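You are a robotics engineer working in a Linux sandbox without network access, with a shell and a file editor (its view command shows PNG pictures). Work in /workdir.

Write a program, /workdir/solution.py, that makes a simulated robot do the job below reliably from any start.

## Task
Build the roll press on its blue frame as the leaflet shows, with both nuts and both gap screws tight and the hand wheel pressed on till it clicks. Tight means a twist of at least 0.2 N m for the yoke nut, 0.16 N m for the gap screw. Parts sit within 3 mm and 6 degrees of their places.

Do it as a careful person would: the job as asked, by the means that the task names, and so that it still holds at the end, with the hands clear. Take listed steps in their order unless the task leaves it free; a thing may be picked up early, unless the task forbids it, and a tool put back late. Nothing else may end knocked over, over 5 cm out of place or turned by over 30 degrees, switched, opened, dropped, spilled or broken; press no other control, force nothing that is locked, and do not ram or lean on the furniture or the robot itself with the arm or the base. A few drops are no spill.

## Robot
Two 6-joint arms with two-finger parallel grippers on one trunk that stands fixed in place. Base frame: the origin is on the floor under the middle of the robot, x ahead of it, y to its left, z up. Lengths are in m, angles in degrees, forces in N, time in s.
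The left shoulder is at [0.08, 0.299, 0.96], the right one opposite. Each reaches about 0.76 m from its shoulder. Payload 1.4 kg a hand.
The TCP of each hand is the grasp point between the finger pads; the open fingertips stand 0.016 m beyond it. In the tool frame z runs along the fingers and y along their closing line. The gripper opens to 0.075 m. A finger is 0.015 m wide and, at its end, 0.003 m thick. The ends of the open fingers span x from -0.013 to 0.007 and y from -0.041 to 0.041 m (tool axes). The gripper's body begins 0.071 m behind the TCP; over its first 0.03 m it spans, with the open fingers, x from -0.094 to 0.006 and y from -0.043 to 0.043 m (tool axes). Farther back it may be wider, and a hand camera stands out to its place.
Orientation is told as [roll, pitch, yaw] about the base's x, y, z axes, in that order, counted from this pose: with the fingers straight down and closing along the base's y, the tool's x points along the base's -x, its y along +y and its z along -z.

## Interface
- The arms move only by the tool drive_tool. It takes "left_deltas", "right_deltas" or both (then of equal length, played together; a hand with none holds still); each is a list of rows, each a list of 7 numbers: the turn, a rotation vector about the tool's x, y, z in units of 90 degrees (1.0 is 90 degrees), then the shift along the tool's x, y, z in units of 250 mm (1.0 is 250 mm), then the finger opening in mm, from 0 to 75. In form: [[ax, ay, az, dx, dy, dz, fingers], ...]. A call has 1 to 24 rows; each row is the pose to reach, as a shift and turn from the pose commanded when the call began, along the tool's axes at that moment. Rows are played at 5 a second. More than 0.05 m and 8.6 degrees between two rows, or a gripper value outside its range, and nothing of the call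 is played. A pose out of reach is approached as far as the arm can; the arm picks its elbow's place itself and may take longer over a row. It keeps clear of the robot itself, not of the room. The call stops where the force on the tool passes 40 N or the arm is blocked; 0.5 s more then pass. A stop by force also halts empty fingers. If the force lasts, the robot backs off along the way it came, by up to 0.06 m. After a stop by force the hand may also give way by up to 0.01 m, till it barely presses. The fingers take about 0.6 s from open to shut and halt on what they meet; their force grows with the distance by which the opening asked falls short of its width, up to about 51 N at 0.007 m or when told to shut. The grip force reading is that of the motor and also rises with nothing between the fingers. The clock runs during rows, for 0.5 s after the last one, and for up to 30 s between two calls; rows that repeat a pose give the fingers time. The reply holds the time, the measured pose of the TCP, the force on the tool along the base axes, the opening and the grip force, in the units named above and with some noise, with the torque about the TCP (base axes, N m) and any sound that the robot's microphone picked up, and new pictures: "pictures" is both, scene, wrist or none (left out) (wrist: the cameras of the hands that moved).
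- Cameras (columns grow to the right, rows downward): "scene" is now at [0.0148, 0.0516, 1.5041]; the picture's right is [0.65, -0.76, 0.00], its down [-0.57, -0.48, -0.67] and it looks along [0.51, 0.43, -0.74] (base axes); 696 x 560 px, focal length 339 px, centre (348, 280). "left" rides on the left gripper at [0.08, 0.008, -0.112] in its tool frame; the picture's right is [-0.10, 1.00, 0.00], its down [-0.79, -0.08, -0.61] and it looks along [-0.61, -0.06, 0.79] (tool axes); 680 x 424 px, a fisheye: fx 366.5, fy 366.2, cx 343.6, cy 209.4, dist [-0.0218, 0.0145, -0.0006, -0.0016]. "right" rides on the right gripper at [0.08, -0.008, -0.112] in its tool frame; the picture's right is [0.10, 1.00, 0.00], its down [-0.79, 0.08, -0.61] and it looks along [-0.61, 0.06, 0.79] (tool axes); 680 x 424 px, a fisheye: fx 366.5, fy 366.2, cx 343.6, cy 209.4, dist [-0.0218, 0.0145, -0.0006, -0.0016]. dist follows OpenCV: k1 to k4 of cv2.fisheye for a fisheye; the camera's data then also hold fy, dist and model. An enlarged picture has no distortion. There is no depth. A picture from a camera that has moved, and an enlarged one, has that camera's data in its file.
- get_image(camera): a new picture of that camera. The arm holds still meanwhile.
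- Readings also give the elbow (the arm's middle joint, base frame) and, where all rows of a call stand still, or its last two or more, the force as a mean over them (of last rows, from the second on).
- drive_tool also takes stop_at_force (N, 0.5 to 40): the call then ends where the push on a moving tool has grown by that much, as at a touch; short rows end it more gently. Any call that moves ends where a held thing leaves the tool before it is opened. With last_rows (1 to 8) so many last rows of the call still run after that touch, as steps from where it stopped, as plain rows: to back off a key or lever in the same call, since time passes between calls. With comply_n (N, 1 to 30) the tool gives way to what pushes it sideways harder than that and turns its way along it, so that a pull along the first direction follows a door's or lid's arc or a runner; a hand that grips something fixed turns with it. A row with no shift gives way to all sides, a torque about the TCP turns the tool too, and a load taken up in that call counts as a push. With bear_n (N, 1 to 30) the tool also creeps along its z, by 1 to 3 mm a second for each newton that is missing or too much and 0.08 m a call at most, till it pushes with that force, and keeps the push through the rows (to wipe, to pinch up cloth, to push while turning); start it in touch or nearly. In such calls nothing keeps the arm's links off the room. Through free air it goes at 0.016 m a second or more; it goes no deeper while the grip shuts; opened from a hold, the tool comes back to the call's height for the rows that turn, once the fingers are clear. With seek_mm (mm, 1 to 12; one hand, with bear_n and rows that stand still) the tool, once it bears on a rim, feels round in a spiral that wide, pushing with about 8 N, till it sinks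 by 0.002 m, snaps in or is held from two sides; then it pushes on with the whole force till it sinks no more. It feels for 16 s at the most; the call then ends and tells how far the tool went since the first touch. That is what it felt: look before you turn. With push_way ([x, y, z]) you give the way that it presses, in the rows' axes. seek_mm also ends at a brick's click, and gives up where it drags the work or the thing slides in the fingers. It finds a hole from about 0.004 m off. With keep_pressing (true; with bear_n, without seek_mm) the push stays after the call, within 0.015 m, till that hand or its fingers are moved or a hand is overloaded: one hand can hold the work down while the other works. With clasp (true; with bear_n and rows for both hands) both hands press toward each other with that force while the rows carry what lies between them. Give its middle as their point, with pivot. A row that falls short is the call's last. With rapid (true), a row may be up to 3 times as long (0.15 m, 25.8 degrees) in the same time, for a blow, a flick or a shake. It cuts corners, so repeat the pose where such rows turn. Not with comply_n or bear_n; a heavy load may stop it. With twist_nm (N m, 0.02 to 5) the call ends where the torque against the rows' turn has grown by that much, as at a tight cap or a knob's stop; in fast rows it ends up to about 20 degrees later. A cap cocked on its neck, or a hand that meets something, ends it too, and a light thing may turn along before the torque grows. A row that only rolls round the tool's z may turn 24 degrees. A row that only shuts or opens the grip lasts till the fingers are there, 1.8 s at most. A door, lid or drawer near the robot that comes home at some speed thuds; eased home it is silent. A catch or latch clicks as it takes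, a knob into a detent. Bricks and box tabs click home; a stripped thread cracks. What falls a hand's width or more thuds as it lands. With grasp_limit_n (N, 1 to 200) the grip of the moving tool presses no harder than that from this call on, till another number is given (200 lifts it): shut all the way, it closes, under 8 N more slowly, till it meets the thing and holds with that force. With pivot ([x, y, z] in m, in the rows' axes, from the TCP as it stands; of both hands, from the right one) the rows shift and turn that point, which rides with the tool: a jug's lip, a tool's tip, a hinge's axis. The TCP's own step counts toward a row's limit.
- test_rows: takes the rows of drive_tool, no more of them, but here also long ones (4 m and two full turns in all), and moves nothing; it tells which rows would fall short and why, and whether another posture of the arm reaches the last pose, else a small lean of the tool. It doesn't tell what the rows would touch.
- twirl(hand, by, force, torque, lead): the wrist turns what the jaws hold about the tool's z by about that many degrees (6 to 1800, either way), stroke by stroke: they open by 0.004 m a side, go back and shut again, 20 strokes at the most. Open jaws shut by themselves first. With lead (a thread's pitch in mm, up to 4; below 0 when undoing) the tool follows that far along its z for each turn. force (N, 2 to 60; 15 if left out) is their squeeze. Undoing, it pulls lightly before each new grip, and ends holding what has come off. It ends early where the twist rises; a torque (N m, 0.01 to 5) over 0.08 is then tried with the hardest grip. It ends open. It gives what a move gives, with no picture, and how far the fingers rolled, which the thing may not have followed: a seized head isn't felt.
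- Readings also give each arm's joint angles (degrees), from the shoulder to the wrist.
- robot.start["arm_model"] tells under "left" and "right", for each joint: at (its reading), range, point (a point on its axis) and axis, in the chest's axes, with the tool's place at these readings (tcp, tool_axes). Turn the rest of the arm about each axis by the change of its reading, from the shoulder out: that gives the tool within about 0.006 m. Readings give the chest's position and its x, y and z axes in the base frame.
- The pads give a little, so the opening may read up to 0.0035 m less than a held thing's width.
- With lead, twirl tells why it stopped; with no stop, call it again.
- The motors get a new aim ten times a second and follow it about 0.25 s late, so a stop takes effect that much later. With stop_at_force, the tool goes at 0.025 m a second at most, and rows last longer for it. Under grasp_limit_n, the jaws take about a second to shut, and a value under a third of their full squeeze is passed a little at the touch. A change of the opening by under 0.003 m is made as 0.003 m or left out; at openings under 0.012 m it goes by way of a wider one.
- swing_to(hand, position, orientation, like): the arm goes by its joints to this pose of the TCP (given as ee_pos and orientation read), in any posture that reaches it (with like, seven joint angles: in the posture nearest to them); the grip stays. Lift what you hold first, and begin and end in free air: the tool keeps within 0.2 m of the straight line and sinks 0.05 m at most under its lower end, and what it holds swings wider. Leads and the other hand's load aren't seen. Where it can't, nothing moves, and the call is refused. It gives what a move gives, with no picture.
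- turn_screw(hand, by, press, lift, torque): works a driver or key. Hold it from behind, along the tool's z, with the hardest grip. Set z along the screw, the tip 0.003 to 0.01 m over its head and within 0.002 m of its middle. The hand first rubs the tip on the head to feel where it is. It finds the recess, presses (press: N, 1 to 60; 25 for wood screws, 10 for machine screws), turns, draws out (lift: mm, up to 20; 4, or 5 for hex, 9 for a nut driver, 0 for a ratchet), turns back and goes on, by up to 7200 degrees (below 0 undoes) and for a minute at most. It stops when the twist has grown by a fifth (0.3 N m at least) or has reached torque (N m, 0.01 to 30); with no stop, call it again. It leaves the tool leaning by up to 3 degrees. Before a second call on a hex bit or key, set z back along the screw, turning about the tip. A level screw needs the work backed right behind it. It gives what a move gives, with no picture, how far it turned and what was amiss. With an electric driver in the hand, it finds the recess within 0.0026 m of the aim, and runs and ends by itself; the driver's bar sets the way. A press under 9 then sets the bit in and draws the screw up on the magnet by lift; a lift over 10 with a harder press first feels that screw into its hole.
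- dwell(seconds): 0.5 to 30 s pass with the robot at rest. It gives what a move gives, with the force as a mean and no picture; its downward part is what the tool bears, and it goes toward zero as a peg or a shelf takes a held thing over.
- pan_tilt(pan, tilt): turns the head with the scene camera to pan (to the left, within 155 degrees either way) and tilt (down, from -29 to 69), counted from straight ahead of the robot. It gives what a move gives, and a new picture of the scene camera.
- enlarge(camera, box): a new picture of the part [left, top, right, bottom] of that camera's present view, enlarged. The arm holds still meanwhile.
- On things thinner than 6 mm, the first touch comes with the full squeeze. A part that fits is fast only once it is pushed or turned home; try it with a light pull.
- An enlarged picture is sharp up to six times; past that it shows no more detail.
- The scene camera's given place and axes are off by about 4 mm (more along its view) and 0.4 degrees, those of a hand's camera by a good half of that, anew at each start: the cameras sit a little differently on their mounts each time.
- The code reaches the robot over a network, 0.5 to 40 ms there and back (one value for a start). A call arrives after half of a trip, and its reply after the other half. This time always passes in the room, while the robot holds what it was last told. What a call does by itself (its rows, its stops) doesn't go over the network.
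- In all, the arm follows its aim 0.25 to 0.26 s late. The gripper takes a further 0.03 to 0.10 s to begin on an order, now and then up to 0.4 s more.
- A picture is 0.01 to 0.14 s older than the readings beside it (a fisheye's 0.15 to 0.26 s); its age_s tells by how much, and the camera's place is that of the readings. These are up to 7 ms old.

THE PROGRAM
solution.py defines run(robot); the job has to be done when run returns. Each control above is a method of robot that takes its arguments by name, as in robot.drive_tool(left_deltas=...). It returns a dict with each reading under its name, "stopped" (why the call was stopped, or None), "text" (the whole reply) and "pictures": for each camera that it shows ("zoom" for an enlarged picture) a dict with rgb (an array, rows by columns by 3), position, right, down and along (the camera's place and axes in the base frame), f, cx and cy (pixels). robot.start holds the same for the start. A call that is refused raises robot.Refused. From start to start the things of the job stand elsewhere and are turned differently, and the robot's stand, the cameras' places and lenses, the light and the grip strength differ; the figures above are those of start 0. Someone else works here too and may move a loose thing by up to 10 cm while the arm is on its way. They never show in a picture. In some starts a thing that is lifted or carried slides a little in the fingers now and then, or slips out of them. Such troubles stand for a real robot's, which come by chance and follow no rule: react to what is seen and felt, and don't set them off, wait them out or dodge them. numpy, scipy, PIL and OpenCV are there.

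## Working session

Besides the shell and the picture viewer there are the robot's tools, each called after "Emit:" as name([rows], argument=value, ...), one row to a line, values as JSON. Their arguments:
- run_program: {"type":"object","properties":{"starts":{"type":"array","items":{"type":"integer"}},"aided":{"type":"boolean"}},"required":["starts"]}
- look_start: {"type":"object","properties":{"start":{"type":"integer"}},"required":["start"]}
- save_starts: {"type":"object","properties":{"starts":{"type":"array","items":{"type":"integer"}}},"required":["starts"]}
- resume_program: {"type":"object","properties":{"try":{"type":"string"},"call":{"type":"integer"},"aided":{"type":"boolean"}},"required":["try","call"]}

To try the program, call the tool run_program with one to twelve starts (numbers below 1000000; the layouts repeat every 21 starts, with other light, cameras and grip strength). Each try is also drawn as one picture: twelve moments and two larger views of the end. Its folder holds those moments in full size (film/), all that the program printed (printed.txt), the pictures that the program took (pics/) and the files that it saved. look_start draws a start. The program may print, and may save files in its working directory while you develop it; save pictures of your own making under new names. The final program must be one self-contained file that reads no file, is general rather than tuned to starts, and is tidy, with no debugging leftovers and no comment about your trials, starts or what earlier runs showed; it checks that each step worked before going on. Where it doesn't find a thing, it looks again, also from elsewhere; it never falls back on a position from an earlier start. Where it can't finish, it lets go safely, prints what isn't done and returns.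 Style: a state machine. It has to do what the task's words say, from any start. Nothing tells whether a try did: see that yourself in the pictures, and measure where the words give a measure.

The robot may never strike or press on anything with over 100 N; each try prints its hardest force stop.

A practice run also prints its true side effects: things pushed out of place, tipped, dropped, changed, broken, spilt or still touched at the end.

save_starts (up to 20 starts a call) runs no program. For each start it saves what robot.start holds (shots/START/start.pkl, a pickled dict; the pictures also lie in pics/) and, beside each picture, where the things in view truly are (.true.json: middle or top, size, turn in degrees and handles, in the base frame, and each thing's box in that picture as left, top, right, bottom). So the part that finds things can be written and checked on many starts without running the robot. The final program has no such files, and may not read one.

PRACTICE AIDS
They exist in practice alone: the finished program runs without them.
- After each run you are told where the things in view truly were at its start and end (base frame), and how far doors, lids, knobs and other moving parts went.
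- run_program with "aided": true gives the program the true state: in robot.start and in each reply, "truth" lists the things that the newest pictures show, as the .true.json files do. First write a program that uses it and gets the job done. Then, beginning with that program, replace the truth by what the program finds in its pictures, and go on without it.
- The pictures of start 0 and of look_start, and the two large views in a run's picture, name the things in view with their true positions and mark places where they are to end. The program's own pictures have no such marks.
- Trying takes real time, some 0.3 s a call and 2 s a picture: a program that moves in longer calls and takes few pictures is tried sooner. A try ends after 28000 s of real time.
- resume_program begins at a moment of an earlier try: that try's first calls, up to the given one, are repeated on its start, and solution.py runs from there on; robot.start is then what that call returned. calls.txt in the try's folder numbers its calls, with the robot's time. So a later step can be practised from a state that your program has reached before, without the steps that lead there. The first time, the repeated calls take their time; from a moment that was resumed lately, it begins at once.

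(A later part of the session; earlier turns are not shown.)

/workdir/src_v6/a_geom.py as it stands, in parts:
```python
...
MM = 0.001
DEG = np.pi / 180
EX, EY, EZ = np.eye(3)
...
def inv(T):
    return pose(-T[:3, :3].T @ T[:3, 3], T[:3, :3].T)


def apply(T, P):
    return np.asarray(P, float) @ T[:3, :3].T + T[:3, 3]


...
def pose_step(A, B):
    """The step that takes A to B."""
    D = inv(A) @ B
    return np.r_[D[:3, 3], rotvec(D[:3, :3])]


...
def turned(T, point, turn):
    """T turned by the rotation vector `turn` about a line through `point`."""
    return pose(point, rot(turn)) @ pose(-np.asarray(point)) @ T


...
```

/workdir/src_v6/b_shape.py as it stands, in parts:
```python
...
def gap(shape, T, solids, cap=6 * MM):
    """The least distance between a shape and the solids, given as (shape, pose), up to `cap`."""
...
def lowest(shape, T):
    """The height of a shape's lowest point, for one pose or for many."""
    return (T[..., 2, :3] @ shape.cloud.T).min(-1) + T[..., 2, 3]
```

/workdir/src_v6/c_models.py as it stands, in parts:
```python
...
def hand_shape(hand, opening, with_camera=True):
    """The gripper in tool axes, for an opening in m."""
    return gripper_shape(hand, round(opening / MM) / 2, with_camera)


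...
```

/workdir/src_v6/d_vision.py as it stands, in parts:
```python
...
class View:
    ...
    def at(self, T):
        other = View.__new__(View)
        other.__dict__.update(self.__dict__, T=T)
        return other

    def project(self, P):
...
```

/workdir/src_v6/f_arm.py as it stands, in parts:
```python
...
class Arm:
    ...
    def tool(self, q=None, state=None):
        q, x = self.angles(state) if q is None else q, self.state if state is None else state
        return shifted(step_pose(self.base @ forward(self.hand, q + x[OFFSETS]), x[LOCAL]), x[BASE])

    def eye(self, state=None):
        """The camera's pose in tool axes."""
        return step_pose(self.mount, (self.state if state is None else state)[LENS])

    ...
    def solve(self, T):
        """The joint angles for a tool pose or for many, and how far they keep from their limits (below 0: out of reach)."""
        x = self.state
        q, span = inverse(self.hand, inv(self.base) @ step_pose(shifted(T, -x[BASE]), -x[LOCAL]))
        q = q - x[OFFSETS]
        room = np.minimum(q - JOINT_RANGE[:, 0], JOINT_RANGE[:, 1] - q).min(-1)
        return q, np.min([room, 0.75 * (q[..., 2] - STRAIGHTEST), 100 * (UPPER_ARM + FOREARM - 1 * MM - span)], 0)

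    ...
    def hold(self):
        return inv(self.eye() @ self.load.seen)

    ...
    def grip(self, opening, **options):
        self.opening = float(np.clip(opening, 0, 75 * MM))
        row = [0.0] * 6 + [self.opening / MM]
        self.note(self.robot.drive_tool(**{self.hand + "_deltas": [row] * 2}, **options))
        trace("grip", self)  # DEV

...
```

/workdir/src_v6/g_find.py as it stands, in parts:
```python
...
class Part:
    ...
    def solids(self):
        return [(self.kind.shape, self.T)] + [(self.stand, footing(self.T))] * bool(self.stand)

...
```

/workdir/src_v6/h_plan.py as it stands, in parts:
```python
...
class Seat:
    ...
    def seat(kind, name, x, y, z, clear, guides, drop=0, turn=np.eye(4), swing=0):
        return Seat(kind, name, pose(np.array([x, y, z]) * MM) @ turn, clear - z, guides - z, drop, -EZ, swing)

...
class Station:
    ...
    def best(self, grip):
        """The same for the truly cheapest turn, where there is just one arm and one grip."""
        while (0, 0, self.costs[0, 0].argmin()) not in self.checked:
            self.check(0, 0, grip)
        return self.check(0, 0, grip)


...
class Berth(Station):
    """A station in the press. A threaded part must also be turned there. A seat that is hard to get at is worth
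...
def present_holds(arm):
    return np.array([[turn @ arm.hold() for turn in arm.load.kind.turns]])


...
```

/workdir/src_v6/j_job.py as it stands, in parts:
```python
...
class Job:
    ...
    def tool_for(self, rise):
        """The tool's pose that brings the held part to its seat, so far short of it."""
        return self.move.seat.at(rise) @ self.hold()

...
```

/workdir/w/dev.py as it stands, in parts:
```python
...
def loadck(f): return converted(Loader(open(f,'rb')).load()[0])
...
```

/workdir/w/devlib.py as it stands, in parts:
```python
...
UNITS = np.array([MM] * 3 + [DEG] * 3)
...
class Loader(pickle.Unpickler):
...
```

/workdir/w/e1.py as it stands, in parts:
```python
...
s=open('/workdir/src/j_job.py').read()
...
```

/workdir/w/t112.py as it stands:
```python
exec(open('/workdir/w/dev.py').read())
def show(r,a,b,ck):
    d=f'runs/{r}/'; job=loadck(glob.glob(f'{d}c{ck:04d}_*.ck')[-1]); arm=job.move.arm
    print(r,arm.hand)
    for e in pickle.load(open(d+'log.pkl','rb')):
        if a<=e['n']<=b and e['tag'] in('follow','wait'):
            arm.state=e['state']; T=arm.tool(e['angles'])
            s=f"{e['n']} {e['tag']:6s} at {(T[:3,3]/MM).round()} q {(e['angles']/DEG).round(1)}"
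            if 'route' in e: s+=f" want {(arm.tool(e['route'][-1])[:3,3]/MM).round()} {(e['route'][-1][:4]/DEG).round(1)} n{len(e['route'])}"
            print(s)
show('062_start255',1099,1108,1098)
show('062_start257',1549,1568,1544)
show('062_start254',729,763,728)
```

```bash
cd /workdir; export OMP_NUM_THREADS=1; sed -i 's/job=loadck(glob.glob(f.{d}c{ck:04d}_\*.ck.)\[-1\])/job=loadck(d+ck+".ck")/; s/,1098)/,"c1098_pick")/; s/,1544)/,"c1544_pick")/; s/,728)/,"c0728_insert")/' w/t112.py; python3 w/t112.py
```

```text
062_start255 right
1101 follow at [ 131. -353.   60.] q [-11.6  75.6  35.1  23.4  49.6 -28.7] want [ 133. -360.   76.] [-12.2  73.9  35.7  23.1] n27
1102 wait   at [ 129. -353.   58.] q [-11.6  75.6  35.5  23.4  49.6 -28.7]
1103 wait   at [ 129. -353.   58.] q [-11.6  75.6  35.5  23.4  49.6 -28.7]
1105 follow at [ 134. -368.   73.] q [-13.2  78.5  26.6  28.9  48.2 -30.7] want [ 136. -366.   76.] [-13.   78.5  26.4  28.6] n4
1106 follow at [ 129. -366.   19.] q [-13.   82.6  30.1  22.7  48.4 -30.2] want [ 136. -366.   38.] [-12.9  81.   29.9  22.6] n4
1107 wait   at [ 129. -366.   19.] q [-13.   82.5  30.3  22.7  48.4 -30.2]
062_start257 right
1550 follow at [ 180. -298.   75.] q [ 0.3 75.9 38.6  4.8 84.9 -6.3] want [ 180. -301.   77.] [ 0.  75.3 39.5  4.2] n2
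1551 follow at [ 182. -301.   48.] q [ 0.1 79.  39.2  0.3 84.9 -6.3] want [ 180. -301.   39.] [ 0.  79.8 39.1  0.1] n5
1552 wait   at [ 182. -301.   48.] q [ 0.1 79.  39.2  0.3 84.9 -6.3]
1554 follow at [ 182. -301.   49.] q [ 0.1 78.9 39.2  0.3 84.9 -6.3] want [ 180. -300.   39.] [ 0.1 79.7 39.2  0.3] n2
1555 follow at [ 182. -301.   49.] q [ 0.1 78.9 39.2  0.3 84.8 -6.3] want [ 180. -300.   39.] [ 0.1 79.8 39.2 -0. ] n2
1556 follow at [ 182. -301.   48.] q [ 0.1 79.  39.1  0.3 84.7 -6.3] want [ 179. -300.   39.] [ 0.1 79.7 39.2  0.3] n2
1557 follow at [ 182. -301.   48.] q [ 0.1 79.  39.1  0.4 84.7 -6.3] want [ 180. -301.   39.] [ 0.1 79.8 39.1  0.3] n2
1559 wait   at [ 184. -300.   50.] q [ 0.1 80.  36.7  1.7 84.7 -6.3]
1559 follow at [ 184. -300.   50.] q [ 0.1 80.  36.7  1.7 84.7 -6.3] want [ 180. -301.   39.] [ 0.1 79.8 39.1  0.4] n2
1560 follow at [ 185. -301.   48.] q [ 0.1 80.4 36.3  1.7 84.7 -6.3] want [ 180. -300.   39.] [ 0.1 80.7 36.7  2.3] n2
1561 follow at [ 185. -301.   47.] q [ 0.1 81.3 34.5  3.1 84.7 -6.3] want [ 180. -301.   39.] [ 0.1 80.9 36.3  2.7] n2
1562 follow at [ 185. -301.   46.] q [ 0.1 81.9 33.2  4.3 84.7 -6.3] want [ 180. -301.   39.] [ 0.1 81.6 34.5  4.4] n2
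1563 follow at [ 184. -301.   45.] q [ 0.1 81.9 33.1  4.4 84.7 -6.3] want [ 180. -301.   39.] [ 0.1 82.1 33.2  5.5] n2
1564 follow at [ 185. -300.   44.] q [ 0.1 82.5 31.9  5.3 84.6 -6.3] want [ 180. -300.   39.] [ 0.1 82.1 33.1  5.6] n2
1565 follow at [ 185. -300.   45.] q [ 0.1 82.5 31.9  5.3 84.6 -6.4] want [ 180. -301.   39.] [ 0.1 82.5 31.9  6.9] n2
1566 follow at [ 184. -300.   44.] q [ 0.1 82.5 31.8  5.5 84.6 -6.3] want [ 180. -300.   39.] [ 0.1 82.5 31.9  6.9] n2
1567 follow at [ 178. -301.   38.] q [ 0.1 82.4 31.9  7.7 84.6 -6.6] want [ 180. -301.   39.] [ 0.1 82.5 31.8  7. ] n2
1568 follow at [ 178. -301.   38.] q [ 0.1 82.5 31.6  7.8 84.6 -6.6] want [ 180. -301.   40.] [ 0.1 82.4 31.9  7.2] n2
062_start254 right
729 follow at [ -3.  62. 164.] q [ 31.4  64.7  30.4  39.6  69.1 -18.2] want [ -2.  62. 176.] [31.3 63.8 30.  40.2] n2
730 follow at [ -1.  64. 181.] q [ 31.4  63.3  30.2  39.3  69.1 -18.1] want [ -2.  63. 173.] [31.4 63.8 30.4 39.6] n2
731 wait   at [ -1.  64. 181.] q [ 31.4  63.3  30.2  39.3  69.1 -18.1]
733 follow at [ -1.  62. 177.] q [ 31.3  63.4  30.5  39.2  69.1 -17.9] want [ -2.  62. 173.] [31.3 63.9 30.2 39.6] n2
734 follow at [ -1.  63. 177.] q [ 31.3  64.   29.3  39.9  69.1 -17.7] want [ -2.  62. 173.] [31.3 63.7 30.5 39.4] n2
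736 wait   at [ -1.  63. 180.] q [ 31.3  65.3  26.1  42.1  69.1 -17.7]
736 follow at [ -1.  63. 180.] q [ 31.3  65.3  26.1  42.1  69.1 -17.7] want [ -2.  62. 174.] [31.3 64.3 29.3 40.2] n2
737 follow at [ -1.  62. 162.] q [ 31.3  67.4  25.3  42.4  69.  -17.8] want [ -1.  62. 174.] [31.3 65.8 26.1 42.2] n2
738 follow at [ -1.  63. 164.] q [ 31.3  66.5  26.8  41.4  69.  -18.1] want [ -1.  62. 174.] [31.3 66.2 25.3 42.7] n2
739 follow at [ -4.  61. 170.] q [ 31.3  66.   26.1  43.   68.9 -18.1] want [ -2.  62. 174.] [31.3 65.5 26.8 41.9] n2
741 wait   at [ -1.  63. 168.] q [ 31.3  66.7  25.6  42.2  68.7 -18.3]
741 follow at [ -1.  63. 168.] q [ 31.3  66.7  25.6  42.2  68.7 -18.3] want [ -2.  62. 174.] [31.3 65.8 26.1 42.3] n2
742 follow at [ -3.  62. 170.] q [ 31.3  66.8  24.5  43.8  68.7 -18.7] want [ -2.  62. 174.] [31.3 66.1 25.6 42.7] n2
744 wait   at [ -3.  62. 169.] q [ 31.3  65.6  27.3  41.9  68.7 -18.7]
744 follow at [ -3.  62. 169.] q [ 31.3  65.6  27.3  41.9  68.7 -18.7] want [ -2.  63. 174.] [31.3 66.6 24.5 43.3] n2
746 wait   at [ -5.  60. 169.] q [ 31.3  63.8  30.7  40.5  68.7 -18.9]
746 follow at [ -5.  60. 169.] q [ 31.3  63.8  30.7  40.5  68.7 -18.9] want [ -2.  62. 174.] [31.3 65.3 27.3 41.7] n2
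747 follow at [ -2.  62. 182.] q [ 31.3  63.7  29.   40.9  68.7 -18.9] want [ -5.  60. 174.] [31.3 63.5 30.7 40.5] n2
748 wait   at [ -2.  62. 181.] q [ 31.3  63.7  29.   40.9  68.7 -18.9]
750 follow at [ -2.  62. 169.] q [ 31.3  65.1  28.6  40.6  68.7 -18.5] want [ -2.  62. 173.] [31.3 64.4 29.  40.3] n2
752 wait   at [ -3.  62. 164.] q [ 31.3  63.7  32.6  37.8  68.7 -18.5]
752 follow at [ -3.  62. 164.] q [ 31.3  63.7  32.6  37.8  68.7 -18.5] want [ -2.  62. 173.] [31.3 64.7 28.6 40.6] n2
753 follow at [  3.  65. 180.] q [ 31.3  63.1  31.2  37.4  69.1 -17.4] want [ -2.  62. 173.] [31.3 62.8 32.6 37.8] n2
754 follow at [  2.  64. 189.] q [ 31.3  62.8  30.   38.4  69.1 -17.4] want [ -2.  62. 173.] [31.3 63.5 31.2 38.8] n2
755 follow at [ -2.  62. 167.] q [ 31.3  63.8  31.6  38.5  69.1 -17.4] want [ -2.  62. 173.] [31.3 64.  30.  39.5] n2
756 follow at [  2.  64. 180.] q [ 31.3  62.9  31.6  37.5  69.1 -17.4] want [ -2.  62. 173.] [31.3 63.2 31.6 38.6] n2
758 wait   at [ -2.  62. 166.] q [ 31.3  62.8  34.2  36.4  69.  -17.5]
758 follow at [ -2.  62. 166.] q [ 31.3  62.8  34.2  36.4  69.  -17.5] want [ -2.  62. 173.] [31.3 63.3 31.6 38.6] n2
759 follow at [  3.  65. 206.] q [ 31.3  60.1  32.4  36.9  69.  -17.8] want [ -2.  62. 173.] [31.3 62.  34.2 36.9] n2
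760 follow at [ -2.  62. 166.] q [ 31.3  63.2  33.2  37.2  68.9 -17.8] want [ -1.  62. 173.] [31.3 63.  32.4 37.8] n2
762 wait   at [  0.  63. 195.] q [ 31.3  60.5  33.4  37.   68.9 -18.1]
762 follow at [  0.  63. 195.] q [ 31.3  60.5  33.4  37.   68.9 -18.1] want [ -2.  62. 173.] [31.3 62.5 33.2 37.6] n2
```

```bash
cd /workdir; export OMP_NUM_THREADS=1; sed -n 155,195p src/c_models.py; cat > w/t114.py <<'E'
exec(open('/workdir/w/dev.py').read())
d='runs/062_start257/'; log=pickle.load(open(d+'log.pkl','rb'))
for ck,ns in (('c1544_pick',(1551,1557,1563,1568)),('c1599_pick',(1607,1615,1623)),('c1634_pick',(1641,1650,1666)),('c1677_pick',(1684,1695,1703)),('c1714_pick',(1721,1730,1737))):
    job=loadck(d+ck+'.ck'); arm=job.move.arm; m=job.move; sh=hand_shape(arm.hand,m.grip.wide)
    T=m.part.T@m.take; print(ck,'plan tilt',round(np.degrees(np.arccos(-T[2,2])),1),'lowest',round(lowest(sh,T)/MM,1),(T[:3,3]/MM).round())
    for n in ns:
        e=[e for e in log if e['n']<=n and e['tag'] in ('follow','wait')][-1]; arm.state=e['state']; T=arm.tool(e['angles'])
        P=apply(T,sh.cloud); low=P[P[:,2].argmin()]
        print('  ',n,(T[:3,3]/MM).round(),'tilt',round(np.degrees(np.arccos(-T[2,2])),1),'lowest',round(lowest(sh,T)/MM,1),(low/MM).round(),'F',e['wrench'][:3].round(1),[ (round(gap(sh,T,[s],30*MM)/MM,1)) for s in job.bench.solids() if gap(sh,T,[s],30*MM)<20*MM])
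print([( (T[:3,3]/MM).round(), (s.high/MM).round()) for s,T in job.bench.empty_stands])
# lowest points reached by hands with a high tilt in all runs
rows=[]
for r in sorted(glob.glob('runs/06[12]_*')):
    job=loadck(sorted(glob.glob(r+'/c*_complete.ck'))[0]) if glob.glob(r+'/c*_complete.ck') else None
    if not job: continue
    for e in pickle.load(open(r+'/log.pkl','rb')):
        if e['tag']=='settled':
            arm=[a for a in job.hands if a.hand==e['hand']][0]; arm.state=e['state']; T=arm.tool(e['angles'])
            sh=hand_shape(arm.hand,0.06); P=apply(T,sh.cloud); i=P[:,2].argmin()
            if sh.cloud[i][2]<-0.05 and P[i,2]<14*MM: rows.append((round(P[i,2]/MM,1),r[-3:],e['n'],e['tries'],round(e['size'],1),round(np.degrees(np.arccos(-T[2,2]))),round(e['miss'][2]/MM,1)))
for x in sorted(rows): print(x)
E
python3 w/t114.py
```

```text
# Cross sections of a finger in tool axes: z, x from and to, inner and outer face beyond the half opening.
FINGER = [(16, -5, 6.8, 0, 3), (0, -20, 6.8, 0.4, 7.5), (-38, -58, 6.8, 2, 19.5), (-54, -95, 6.8, 3, 25), (-62, -95, 6.8, 3, 25.6)]


def finger_outlines(opening):
    """The inner and outer edges of both fingers that their hand's camera sees, in tool axes."""
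    inner = [(5.7, 0.34, 15.75), (-6.1, 0.44, 15.75), (-13.1, 0.44, 7.75), (-21.1, 0.75, -0.25), (-33.1, 1.77, -12.25), (-43.1, 2.58, -22.25)]
    outer = [(5.7, y, z - 0.25) for y, z in ((2.69, 16), (4.11, 8), (5.59, 0), (6.83, -8), (9.5, -16), (13.85, -26), (18.82, -38))]
    s = Shape(1.5)
    for i in (-1, 1):
        for line, outward in ((inner, -i), (outer, i)):
            points = np.array([(x, i * (opening / MM / 2 + y), z) for x, y, z in line])
                view = unit((80, 0, -112) - a)
                side = unit(np.cross(b - a, view))
                side *= np.sign(side[1] * outward if abs(side[1]) > 0.3 else side[2])
                s.edge(a, b, unit(side + view), unit(side - view), 0, "steel", FREE)
    s.box((-95, 6.8), (-44, 44), (-88, -62), "black", edges=False)
    return s.done()


def hand_shape(hand, opening, with_camera=True):
    """The gripper in tool axes, for an opening in m."""
    return gripper_shape(hand, round(opening / MM) / 2, with_camera)


@lru_cache(maxsize=None)
def gripper_shape(hand, h, with_camera):
    s = Shape(3.0)
    for i in (-1, 1):
        cuts = [[(x, i * (h + y), z) for x, y in ((x0, y0), (x1, y0), (x1, y1), (x0, y1))] for z, x0, x1, y0, y1 in FINGER]
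        for a, b in zip(cuts, cuts[1:]):
            s.hull(a, b, "black", edges=False)
    s.box((-95, 6.8), (-44, 44), (-88, -62), "black", edges=False)
    s.box((-93, -15), (-29, 29), (-150, -88), "black", edges=False)
    s.box((-82, -6), (-38, 38), (-215, -150), "black", edges=False)
    if with_camera:
        y = 7.5 * SIDE[hand]
        s.box((-15, 75), (y - 5, y + 5), (-129, -119), "black", edges=False)
        s.prism(polygon(4, 16, (83, -124)), y - 12, y + 12, "black", edges=False, axes=(0, 2, 1))
    return s.done()
c1544_pick plan tilt 60.0 lowest 15.3 [ 180. -298.   39.]
   1551 [ 182. -301.   48.] tilt 60.5 lowest 22.7 [  26. -315.   23.] F [1.1 0.1 2.3] [np.float64(6.6), np.float64(4.3)]
   1557 [ 182. -301.   48.] tilt 60.5 lowest 23.2 [  26. -315.   23.] F [-4.   0.2  0.4] [np.float64(6.8), np.float64(4.6)]
   1563 [ 184. -301.   45.] tilt 59.6 lowest 22.9 [  31. -338.   23.] F [-0.3  0.1  2.7] [np.float64(8.1), np.float64(4.2)]
   1568 [ 178. -301.   38.] tilt 57.1 lowest 22.7 [  24. -339.   23.] F [ 1.9 -0.3  1.2] [np.float64(3.5), np.float64(5.1)]
c1599_pick plan tilt 60.0 lowest 15.3 [ 180. -298.   39.]
   1607 [ 184. -302.   48.] tilt 60.8 lowest 22.6 [  28. -316.   23.] F [-2.1  0.   2.4] [np.float64(8.1), np.float64(3.3)]
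   1615 [ 184. -299.   51.] tilt 61.5 lowest 22.8 [  31. -340.   23.] F [-4.7  1.1  3.1] [np.float64(7.8), np.float64(5.7)]
   1623 [ 184. -300.   51.] tilt 61.6 lowest 22.9 [  32. -340.   23.] F [1.6 0.2 4. ] [np.float64(7.9), np.float64(5.6)]
c1634_pick plan tilt 60.0 lowest 13.3 [ 187. -298.   37.]
   1641 [ 190. -300.   47.] tilt 60.5 lowest 22.1 [  37. -338.   22.] F [-3.4  0.5  5.6] [np.float64(12.6), np.float64(3.9)]
   1650 [ 197. -298.   51.] tilt 61.8 lowest 22.4 [  45. -338.   22.] F [-0.1 -0.1  3.6] [np.float64(18.3), np.float64(5.1)]
   1666 [ 189. -298.   47.] tilt 59.8 lowest 23.4 [  37. -339.   23.] F [ 2.4 -0.5  3.9] [np.float64(12.4), np.float64(6.5)]
c1677_pick plan tilt 65.0 lowest 1.1 [ 180. -298.   38.]
   1684 [ 180. -301.   74.] tilt 64.9 lowest 36.3 [  29. -339.   36.] F [-1.5  0.3  0. ] [np.float64(10.3)]
   1695 [ 187. -298.   50.] tilt 60.8 lowest 23.4 [  35. -341.   23.] F [-0.4  0.9  4.5] [np.float64(10.8), np.float64(6.4)]
   1703 [ 186. -298.   50.] tilt 61.1 lowest 23.0 [  35. -341.   23.] F [3.6 1.6 5.3] [np.float64(10.5), np.float64(6.5)]
c1714_pick plan tilt 60.0 lowest 15.3 [ 180. -298.   39.]
   1721 [ 181. -300.   48.] tilt 60.7 lowest 22.7 [  26. -317.   23.] F [0.8 0.6 2.7] [np.float64(6.4), np.float64(5.1)]
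   1730 [ 184. -299.   53.] tilt 62.0 lowest 23.6 [  33. -340.   24.] F [0.1 0.3 3.9] [np.float64(8.8), np.float64(6.5)]
   1737 [ 184. -299.   51.] tilt 61.6 lowest 23.2 [  33. -340.   23.] F [2.6 1.5 4.3] [np.float64(8.8), np.float64(6.3)]
[(array([-148.,  336.,    0.]), array([36., 55., 35.])), (array([-77., 335.,   0.]), array([36., 55., 35.])), (array([ -26., -395.,    0.]), array([19., 19., 26.])), (array([   0., -342.,    0.]), array([19., 19., 26.]))]
(np.float64(3.2), '249', 1004, 1, 1.0, 65, np.float64(-1.0))
(np.float64(6.1), '246', 372, 3, 0.9, 40, np.float64(1.1))
(np.float64(12.9), '256', 210, 1, 0.5, 40, np.float64(-0.6))
(np.float64(13.3), '264', 1060, 0, 0.9, 60, np.float64(0.0))
(np.float64(13.5), '243', 1011, 3, 0.5, 60, np.float64(-0.4))
```

```bash
cd /workdir; export OMP_NUM_THREADS=1; sed -n 137,150p src/c_models.py; cat > w/t115.py <<'E'
exec(open('/workdir/w/dev.py').read())
job=loadck('runs/062_start257/c1544_pick.ck')
views=Loader(open('runs/062_start257/v1544.pkl','rb')).load()
for v in views: v.rgb=cv2.imdecode(v.rgb,1)
c=np.array([0.02,-0.34,0]); v=max(views,key=lambda v:-np.abs(v.project(c)/v.extent-.5).max())
im=cv2.resize(v.rgb[:,:,::-1],None,fx=2,fy=2,interpolation=cv2.INTER_CUBIC)
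for s,T in job.bench.empty_stands[2:]:
    for q in v.project(apply(T,s.cloud))*2: cv2.circle(im,(int(q[0]),int(q[1])),3,(0,0,255),-1)
for p in ((26,-315,23),(45,-338,23),(45,-315,23),(26,-338,23)):
    q=v.project(np.array(p)*MM)*2; cv2.circle(im,(int(q[0]),int(q[1])),4,(255,0,0),-1)
q=(v.project(c)*2).astype(int); a=im[max(0,q[1]-300):q[1]+300,max(0,q[0]-350):q[0]+350]
f=cv2.imread(sorted(glob.glob('runs/062_start257/film/*'))[-1]); print(sorted(glob.glob('runs/062_start257/film/*')),f.shape)
f=cv2.resize(f,None,fx=a.shape[0]/f.shape[0],fy=a.shape[0]/f.shape[0])
cv2.imwrite('w/m1.png',np.hstack([a,f[:a.shape[0]]]))
E
python3 w/t115.py
```

```text
def block_shape(*boxes):
    s = Shape(3.0)
    for box in boxes:
        s.box(*box, "green", edges=False)
    return s.done()


FRAME, YOKED = frame_shape().done(), add_yoke(frame_shape(), POST_TOP).done()
PRESS, SHAFT = press_shape(), shaft_shape()
# The green stands, about the spot on the bench under the part that they hold.
RACK = block_shape(((-36, 36), (-55, 55), (0, 5)), *[((-36, 36), y, (5, 23)) for y in mirrored(38, 50)],
                   *[(x, y, (23, 35)) for x in mirrored(10, 36) for y in mirrored(38, 50)])
SCREW_BLOCK = block_shape(((-19, 19), (-19, 19), (0, 26)))
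CRADLE = block_shape(((-28, 28), (-20, 34), (0, 4)), ((-27, 27), (-7, 21), (4, 18)))
['runs/062_start257/film/00_0s.png', 'runs/062_start257/film/01_76s.png', 'runs/062_start257/film/02_168s.png', 'runs/062_start257/film/03_260s.png', 'runs/062_start257/film/04_498s.png', 'runs/062_start257/film/05_761s.png', 'runs/062_start257/film/06_1039s.png', 'runs/062_start257/film/07_1424s.png', 'runs/062_start257/film/08_1947s.png', 'runs/062_start257/film/09_2280s.png', 'runs/062_start257/film/10_2669s.png', 'runs/062_start257/film/11_3060s.png'] (400, 640, 3)
```

View /workdir/w/m1.png

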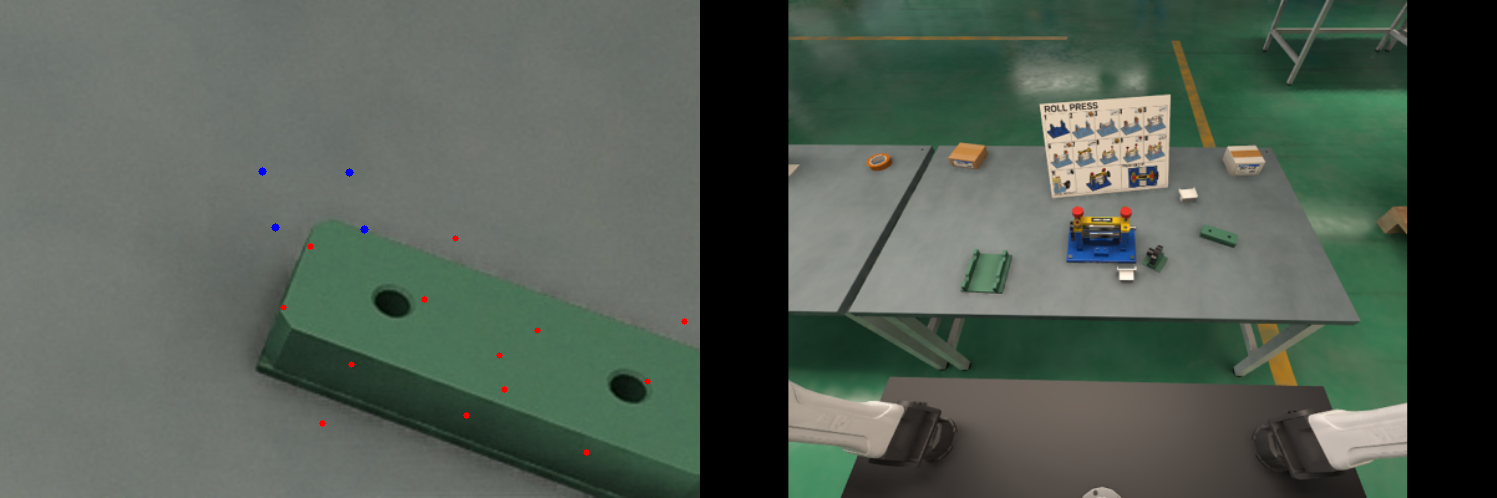

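```bash
cd /workdir; export OMP_NUM_THREADS=1; cat w/ed.py; grep -n "def rod" -A6 src/b_shape.py; grep -n "def seen_edges" -A22 src/d_vision.py; grep -n "def gap" -A16 src/b_shape.py; cat > w/t116.py <<'E'
exec(open('/workdir/w/dev.py').read())
f=[f for f in sorted(glob.glob('runs/062_start258/c*_insert.ck')) if int(f.split('/c')[-1][:4])<994][-1]
job=loadck(f); m=job.move; arm=m.arm; print(f,m.seat.name,m.note)
seen=arm.load.seen; hold=arm.hold(); print(pose_step(m.seat.T@m.give,job.tool_for(0))/UNITS)
for a in (-9,-6,-3,0,3,6,9):
    h=hold@turned(np.eye(4),8*MM*EZ,a*DEG*EY); arm.load.seen=inv(h@arm.eye())
    b=Berth([arm],m.seat,job.bench.solids(),present_holds(arm)); c0=b.costs.min(); 
    print(a,c0,b.best(m.grip)[0],round(np.degrees(np.arccos(-job.tool_for(0)[2,2]))),round(gap(hand_shape(arm.hand,m.grip.loose),job.tool_for(0),job.bench.solids())/MM,1))
E
python3 w/t116.py
```

```text
def sub(f,a,b,cnt=1):
    f='/workdir/src/'+f; s=open(f).read(); assert s.count(a)>=1,(f,a); open(f,'w').write(s.replace(a,b,cnt))
def between(f,a,b,new):
    f='/workdir/src/'+f; s=open(f).read(); i=s.index(a); j=s.index(b,i); open(f,'w').write(s[:i]+new+s[j:])
83:    def rod(self, base, axis, length, r, colour, chamfer=(0, 0), edges=True):
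84-        """A cylinder from `base` along one of the axes, with chamfered ends."""
85-        base, axis = np.asarray(base, float), np.asarray(axis, float)
86-        if edges:
87-            for at, c, sign in ((0, chamfer[0], -1), (length, chamfer[1], 1)):
88-                self.ring(base + at * axis, axis, r - c, (0, sign), (1, sign * (c > 0)), colour)
89-                if c > 0:
98:def seen_edges(shape, T, view, blockers):
99-    """The shape's outline in a picture: points, pixels, outward normals, colours, contour flags."""
100-    eye = view.T[:3, 3]
101-    P, along, side, colour, contour, index = shape.outline(apply(inv(T), eye))
102-    world = apply(T, P)
103-    uv = view.project(world)
104-    tangent = view.project(apply(T, P + 1e-4 * along)) - uv
105-    across = view.project(apply(T, P + 1e-4 * side)) - uv
106-    keep = view.inside(uv, 4) & (np.linalg.norm(tangent, axis=1) > 0.25 * np.linalg.norm(across, axis=1))
107-    for other, place, grow in blockers:
108-        if keep.any():
109-            back = inv(place)
110-            keep[keep] = ~other.hides(apply(back, eye), apply(back, world[keep]), grow)
111-    normal = unit(tangent[:, ::-1] * [1, -1])
112-    normal *= np.sign((normal * across).sum(1))[:, None]
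113-    return P[keep], uv[keep], normal[keep], colour[keep], contour[keep], index[keep]
114-
115-
116-def edge_strength(view, uv, normal, colour, contour, reach):
117-    """The strength of a fitting edge at steps along each normal, and those steps in pixels."""
118-    pitch = max(0.5, reach / 12)
119-    steps = np.arange(-np.ceil(reach / pitch) - 4, np.ceil(reach / pitch) + 5) * pitch
120-    lanes = np.array([-1.5, 0, 1.5])[:, None, None] * max(1, pitch) * (normal[:, ::-1] * [1, -1])[:, None, None, :]
181:def gap(shape, T, solids, cap=6 * MM):
182-    """The least distance between a shape and the solids, given as (shape, pose), up to `cap`."""
183-    least = cap
184-    for other, place in solids:
185-        D = inv(place) @ T
186-        if norm(apply(D, shape.middle) - other.middle) < shape.size + other.size + cap:
187-            least = min(least, other.distance(apply(D, shape.skin), cap), shape.distance(apply(inv(D), other.cloud), cap))
188-    return least
189-
190-
191-def lowest(shape, T):
192-    """The height of a shape's lowest point, for one pose or for many."""
193-    return (T[..., 2, :3] @ shape.cloud.T).min(-1) + T[..., 2, 3]
runs/062_start258/c0928_insert.ck right gap screw (1.3, [('r', 43)], 0)
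[ 0.28 -0.06  1.13 -2.43  2.41  1.7 ]
-9 0.5759019 0.7582703 42 2.5
-6 0.42833084 0.75127155 39 2.9
-3 0.3433261 0.7960974 36 3.0
0 inf inf 33 3.1
3 inf inf 30 3.1
6 inf inf 27 2.9
9 inf inf 24 2.7
```

```bash
cd /workdir; export OMP_NUM_THREADS=1; cat >> w/t116.py <<'E'
seat=m.seat
for a in (-6,-3,-2,-1,0,3):
    h=hold@turned(np.eye(4),8*MM*EZ,a*DEG*EY); arm.load.seen=inv(h@arm.eye())
    b=Berth([arm],seat,job.bench.solids(),present_holds(arm)); tools=seat.T@present_holds(arm)[0]
    steps = [seat.at(rise) @ inv(seat.T) for rise in (seat.drop / 2, seat.approach / 2, seat.approach)] + b.turns
    R=np.array([arm.solve(s@tools)[1] for s in steps])/DEG; t=R.min(0).argmax()
    print(a,t,R[:,t].round(1),[(arm.solve(s@tools[t])[0]/DEG).round() for s in (steps[0],steps[-1])],b.costs.min(),np.isfinite(b.costs).sum())
E
python3 w/t116.py | tail -6; sed -n 1,60p src/e_arm.py
```

```text
-6 7 [26.  23.5 20.6 30.1 18.7] [array([ 21.,  50.,  58.,  36.,  74., -14.]), array([ 29.,  55.,  49.,  46., 115.,  42.])] 0.42833084 6
-3 7 [20.  16.9 13.  24.7 12.9] [array([ 21.,  53.,  50.,  43.,  75., -15.]), array([ 28.,  58.,  41.,  53., 112.,  43.])] 0.3433261 4
-2 7 [17.7 14.3  9.8 22.7 10.5] [array([ 21.,  55.,  47.,  46.,  75., -15.]), array([ 28.,  60.,  38.,  55., 111.,  43.])] 0.5081883 3
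-1 7 [15.1 11.2  5.8 20.6  7.7] [array([ 21.,  57.,  44.,  48.,  75., -15.]), array([ 28.,  61.,  34.,  58., 111.,  43.])] 0.98617166 1
0 7 [12.2  7.6 -0.1 18.3  4.4] [array([ 22.,  58.,  40.,  51.,  76., -15.]), array([ 28.,  63.,  30.,  61., 110.,  43.])] inf 0
3 6 [  4.  -11.8 -46.5   8.6 -65.1] [array([22., 64., 29., 59., 80., -9.]), array([ 27.,  71.,  14.,  73., 110.,  49.])] inf 0
# ---------------------------------------------------------------- arm geometry

SIDE = {"left": 1, "right": -1}
JOINT_RANGE = np.array([[-148, 173], [-88, 118], [2, 175], [-88, 88], [2, 178], [-118, 118]]) * DEG
UPPER_ARM, FOREARM, FOREARM_BEND = 0.264, float(np.hypot(0.245, 0.06)), float(np.arctan2(0.06, 0.245))
TOOL_LEVEL = np.array([[0, 0, 1.0], [0, 1, 0], [-1, 0, 0]])
TOOL_DOWN = np.diag([-1.0, 1, -1])


def shoulder(hand):
    return np.array([0.06, 0.3 * SIDE[hand], 0.96])


def links(hand, q):
    """The frames of the six joints and of the tool, and the joints' axes."""
    s = SIDE[hand]
    chain = [(shoulder(hand), -s * EZ, q[0]), ((0.02, 0, 0), EY, q[1]), ((0, 0, 0.264), EY, q[2] - np.pi / 2),
             ((0.245, 0, 0.06), EY, q[3]), ((0.074, 0, 0), s * EZ, q[4] - np.pi / 2), ((0, 0, 0), -s * EX, q[5])]
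    T, frames, axes = np.eye(4), [], []
    for p, axis, angle in chain:
        T = T @ pose(p, rot(axis * angle))
        frames.append(T)
        axes.append(T[:3, :3] @ axis)
    return frames + [T @ pose((0.1663, 0, -0.044), TOOL_LEVEL)], np.array(axes)


def forward(hand, q):
    return links(hand, q)[0][-1]


def jacobian(hand, q):
    frames, axes = links(hand, q)
    arms = frames[-1][:3, 3] - np.array([f[:3, 3] for f in frames[:-1]])
    return np.hstack([np.cross(axes, arms), axes]).T


def inverse(hand, T):
    """The joint angles for a tool pose or for many, and the distance from shoulder to wrist that each takes."""
    s = SIDE[hand]
    x, y, z = np.moveaxis(T[..., :3, :] @ (-0.044, 0, -0.1663, 1) - shoulder(hand), -1, 0)
    swing = np.arctan2(y, x)
    M = np.moveaxis(T[..., :3, :3] @ TOOL_LEVEL.T, (-2, -1), (0, 1))
    ahead, aside = M[0] * np.cos(swing) + M[1] * np.sin(swing), M[1] * np.cos(swing) - M[0] * np.sin(swing)
    pitch = np.arctan2(-M[2, 0], ahead[0])
    u, v = np.hypot(x, y) - 0.02 - 0.074 * np.cos(pitch), z + 0.074 * np.sin(pitch)
    span = np.hypot(u, v)
    inner = np.arccos(np.clip((UPPER_ARM ** 2 + FOREARM ** 2 - span ** 2) / (2 * UPPER_ARM * FOREARM), -1, 1))
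    lift = np.arctan2(u, v) - np.arccos(np.clip((UPPER_ARM ** 2 + span ** 2 - FOREARM ** 2) / (2 * UPPER_ARM * span), -1, 1))
    elbow = np.pi - inner + FOREARM_BEND
    q = [-s * swing, lift, elbow, pitch - lift - elbow + np.pi / 2,
         np.pi / 2 + s * np.arcsin(np.clip(aside[0], -1, 1)), -s * np.arctan2(-aside[2], aside[1])]
    return np.stack(q, -1), span


def tool_axes(tilt, bearing):
    """Fingers leaning by `tilt` from straight down toward the direction `bearing`, closing level."""
    return rot(bearing * EZ) @ rot(-tilt * EY) @ TOOL_DOWN


def read_pose(reply, hand):
```

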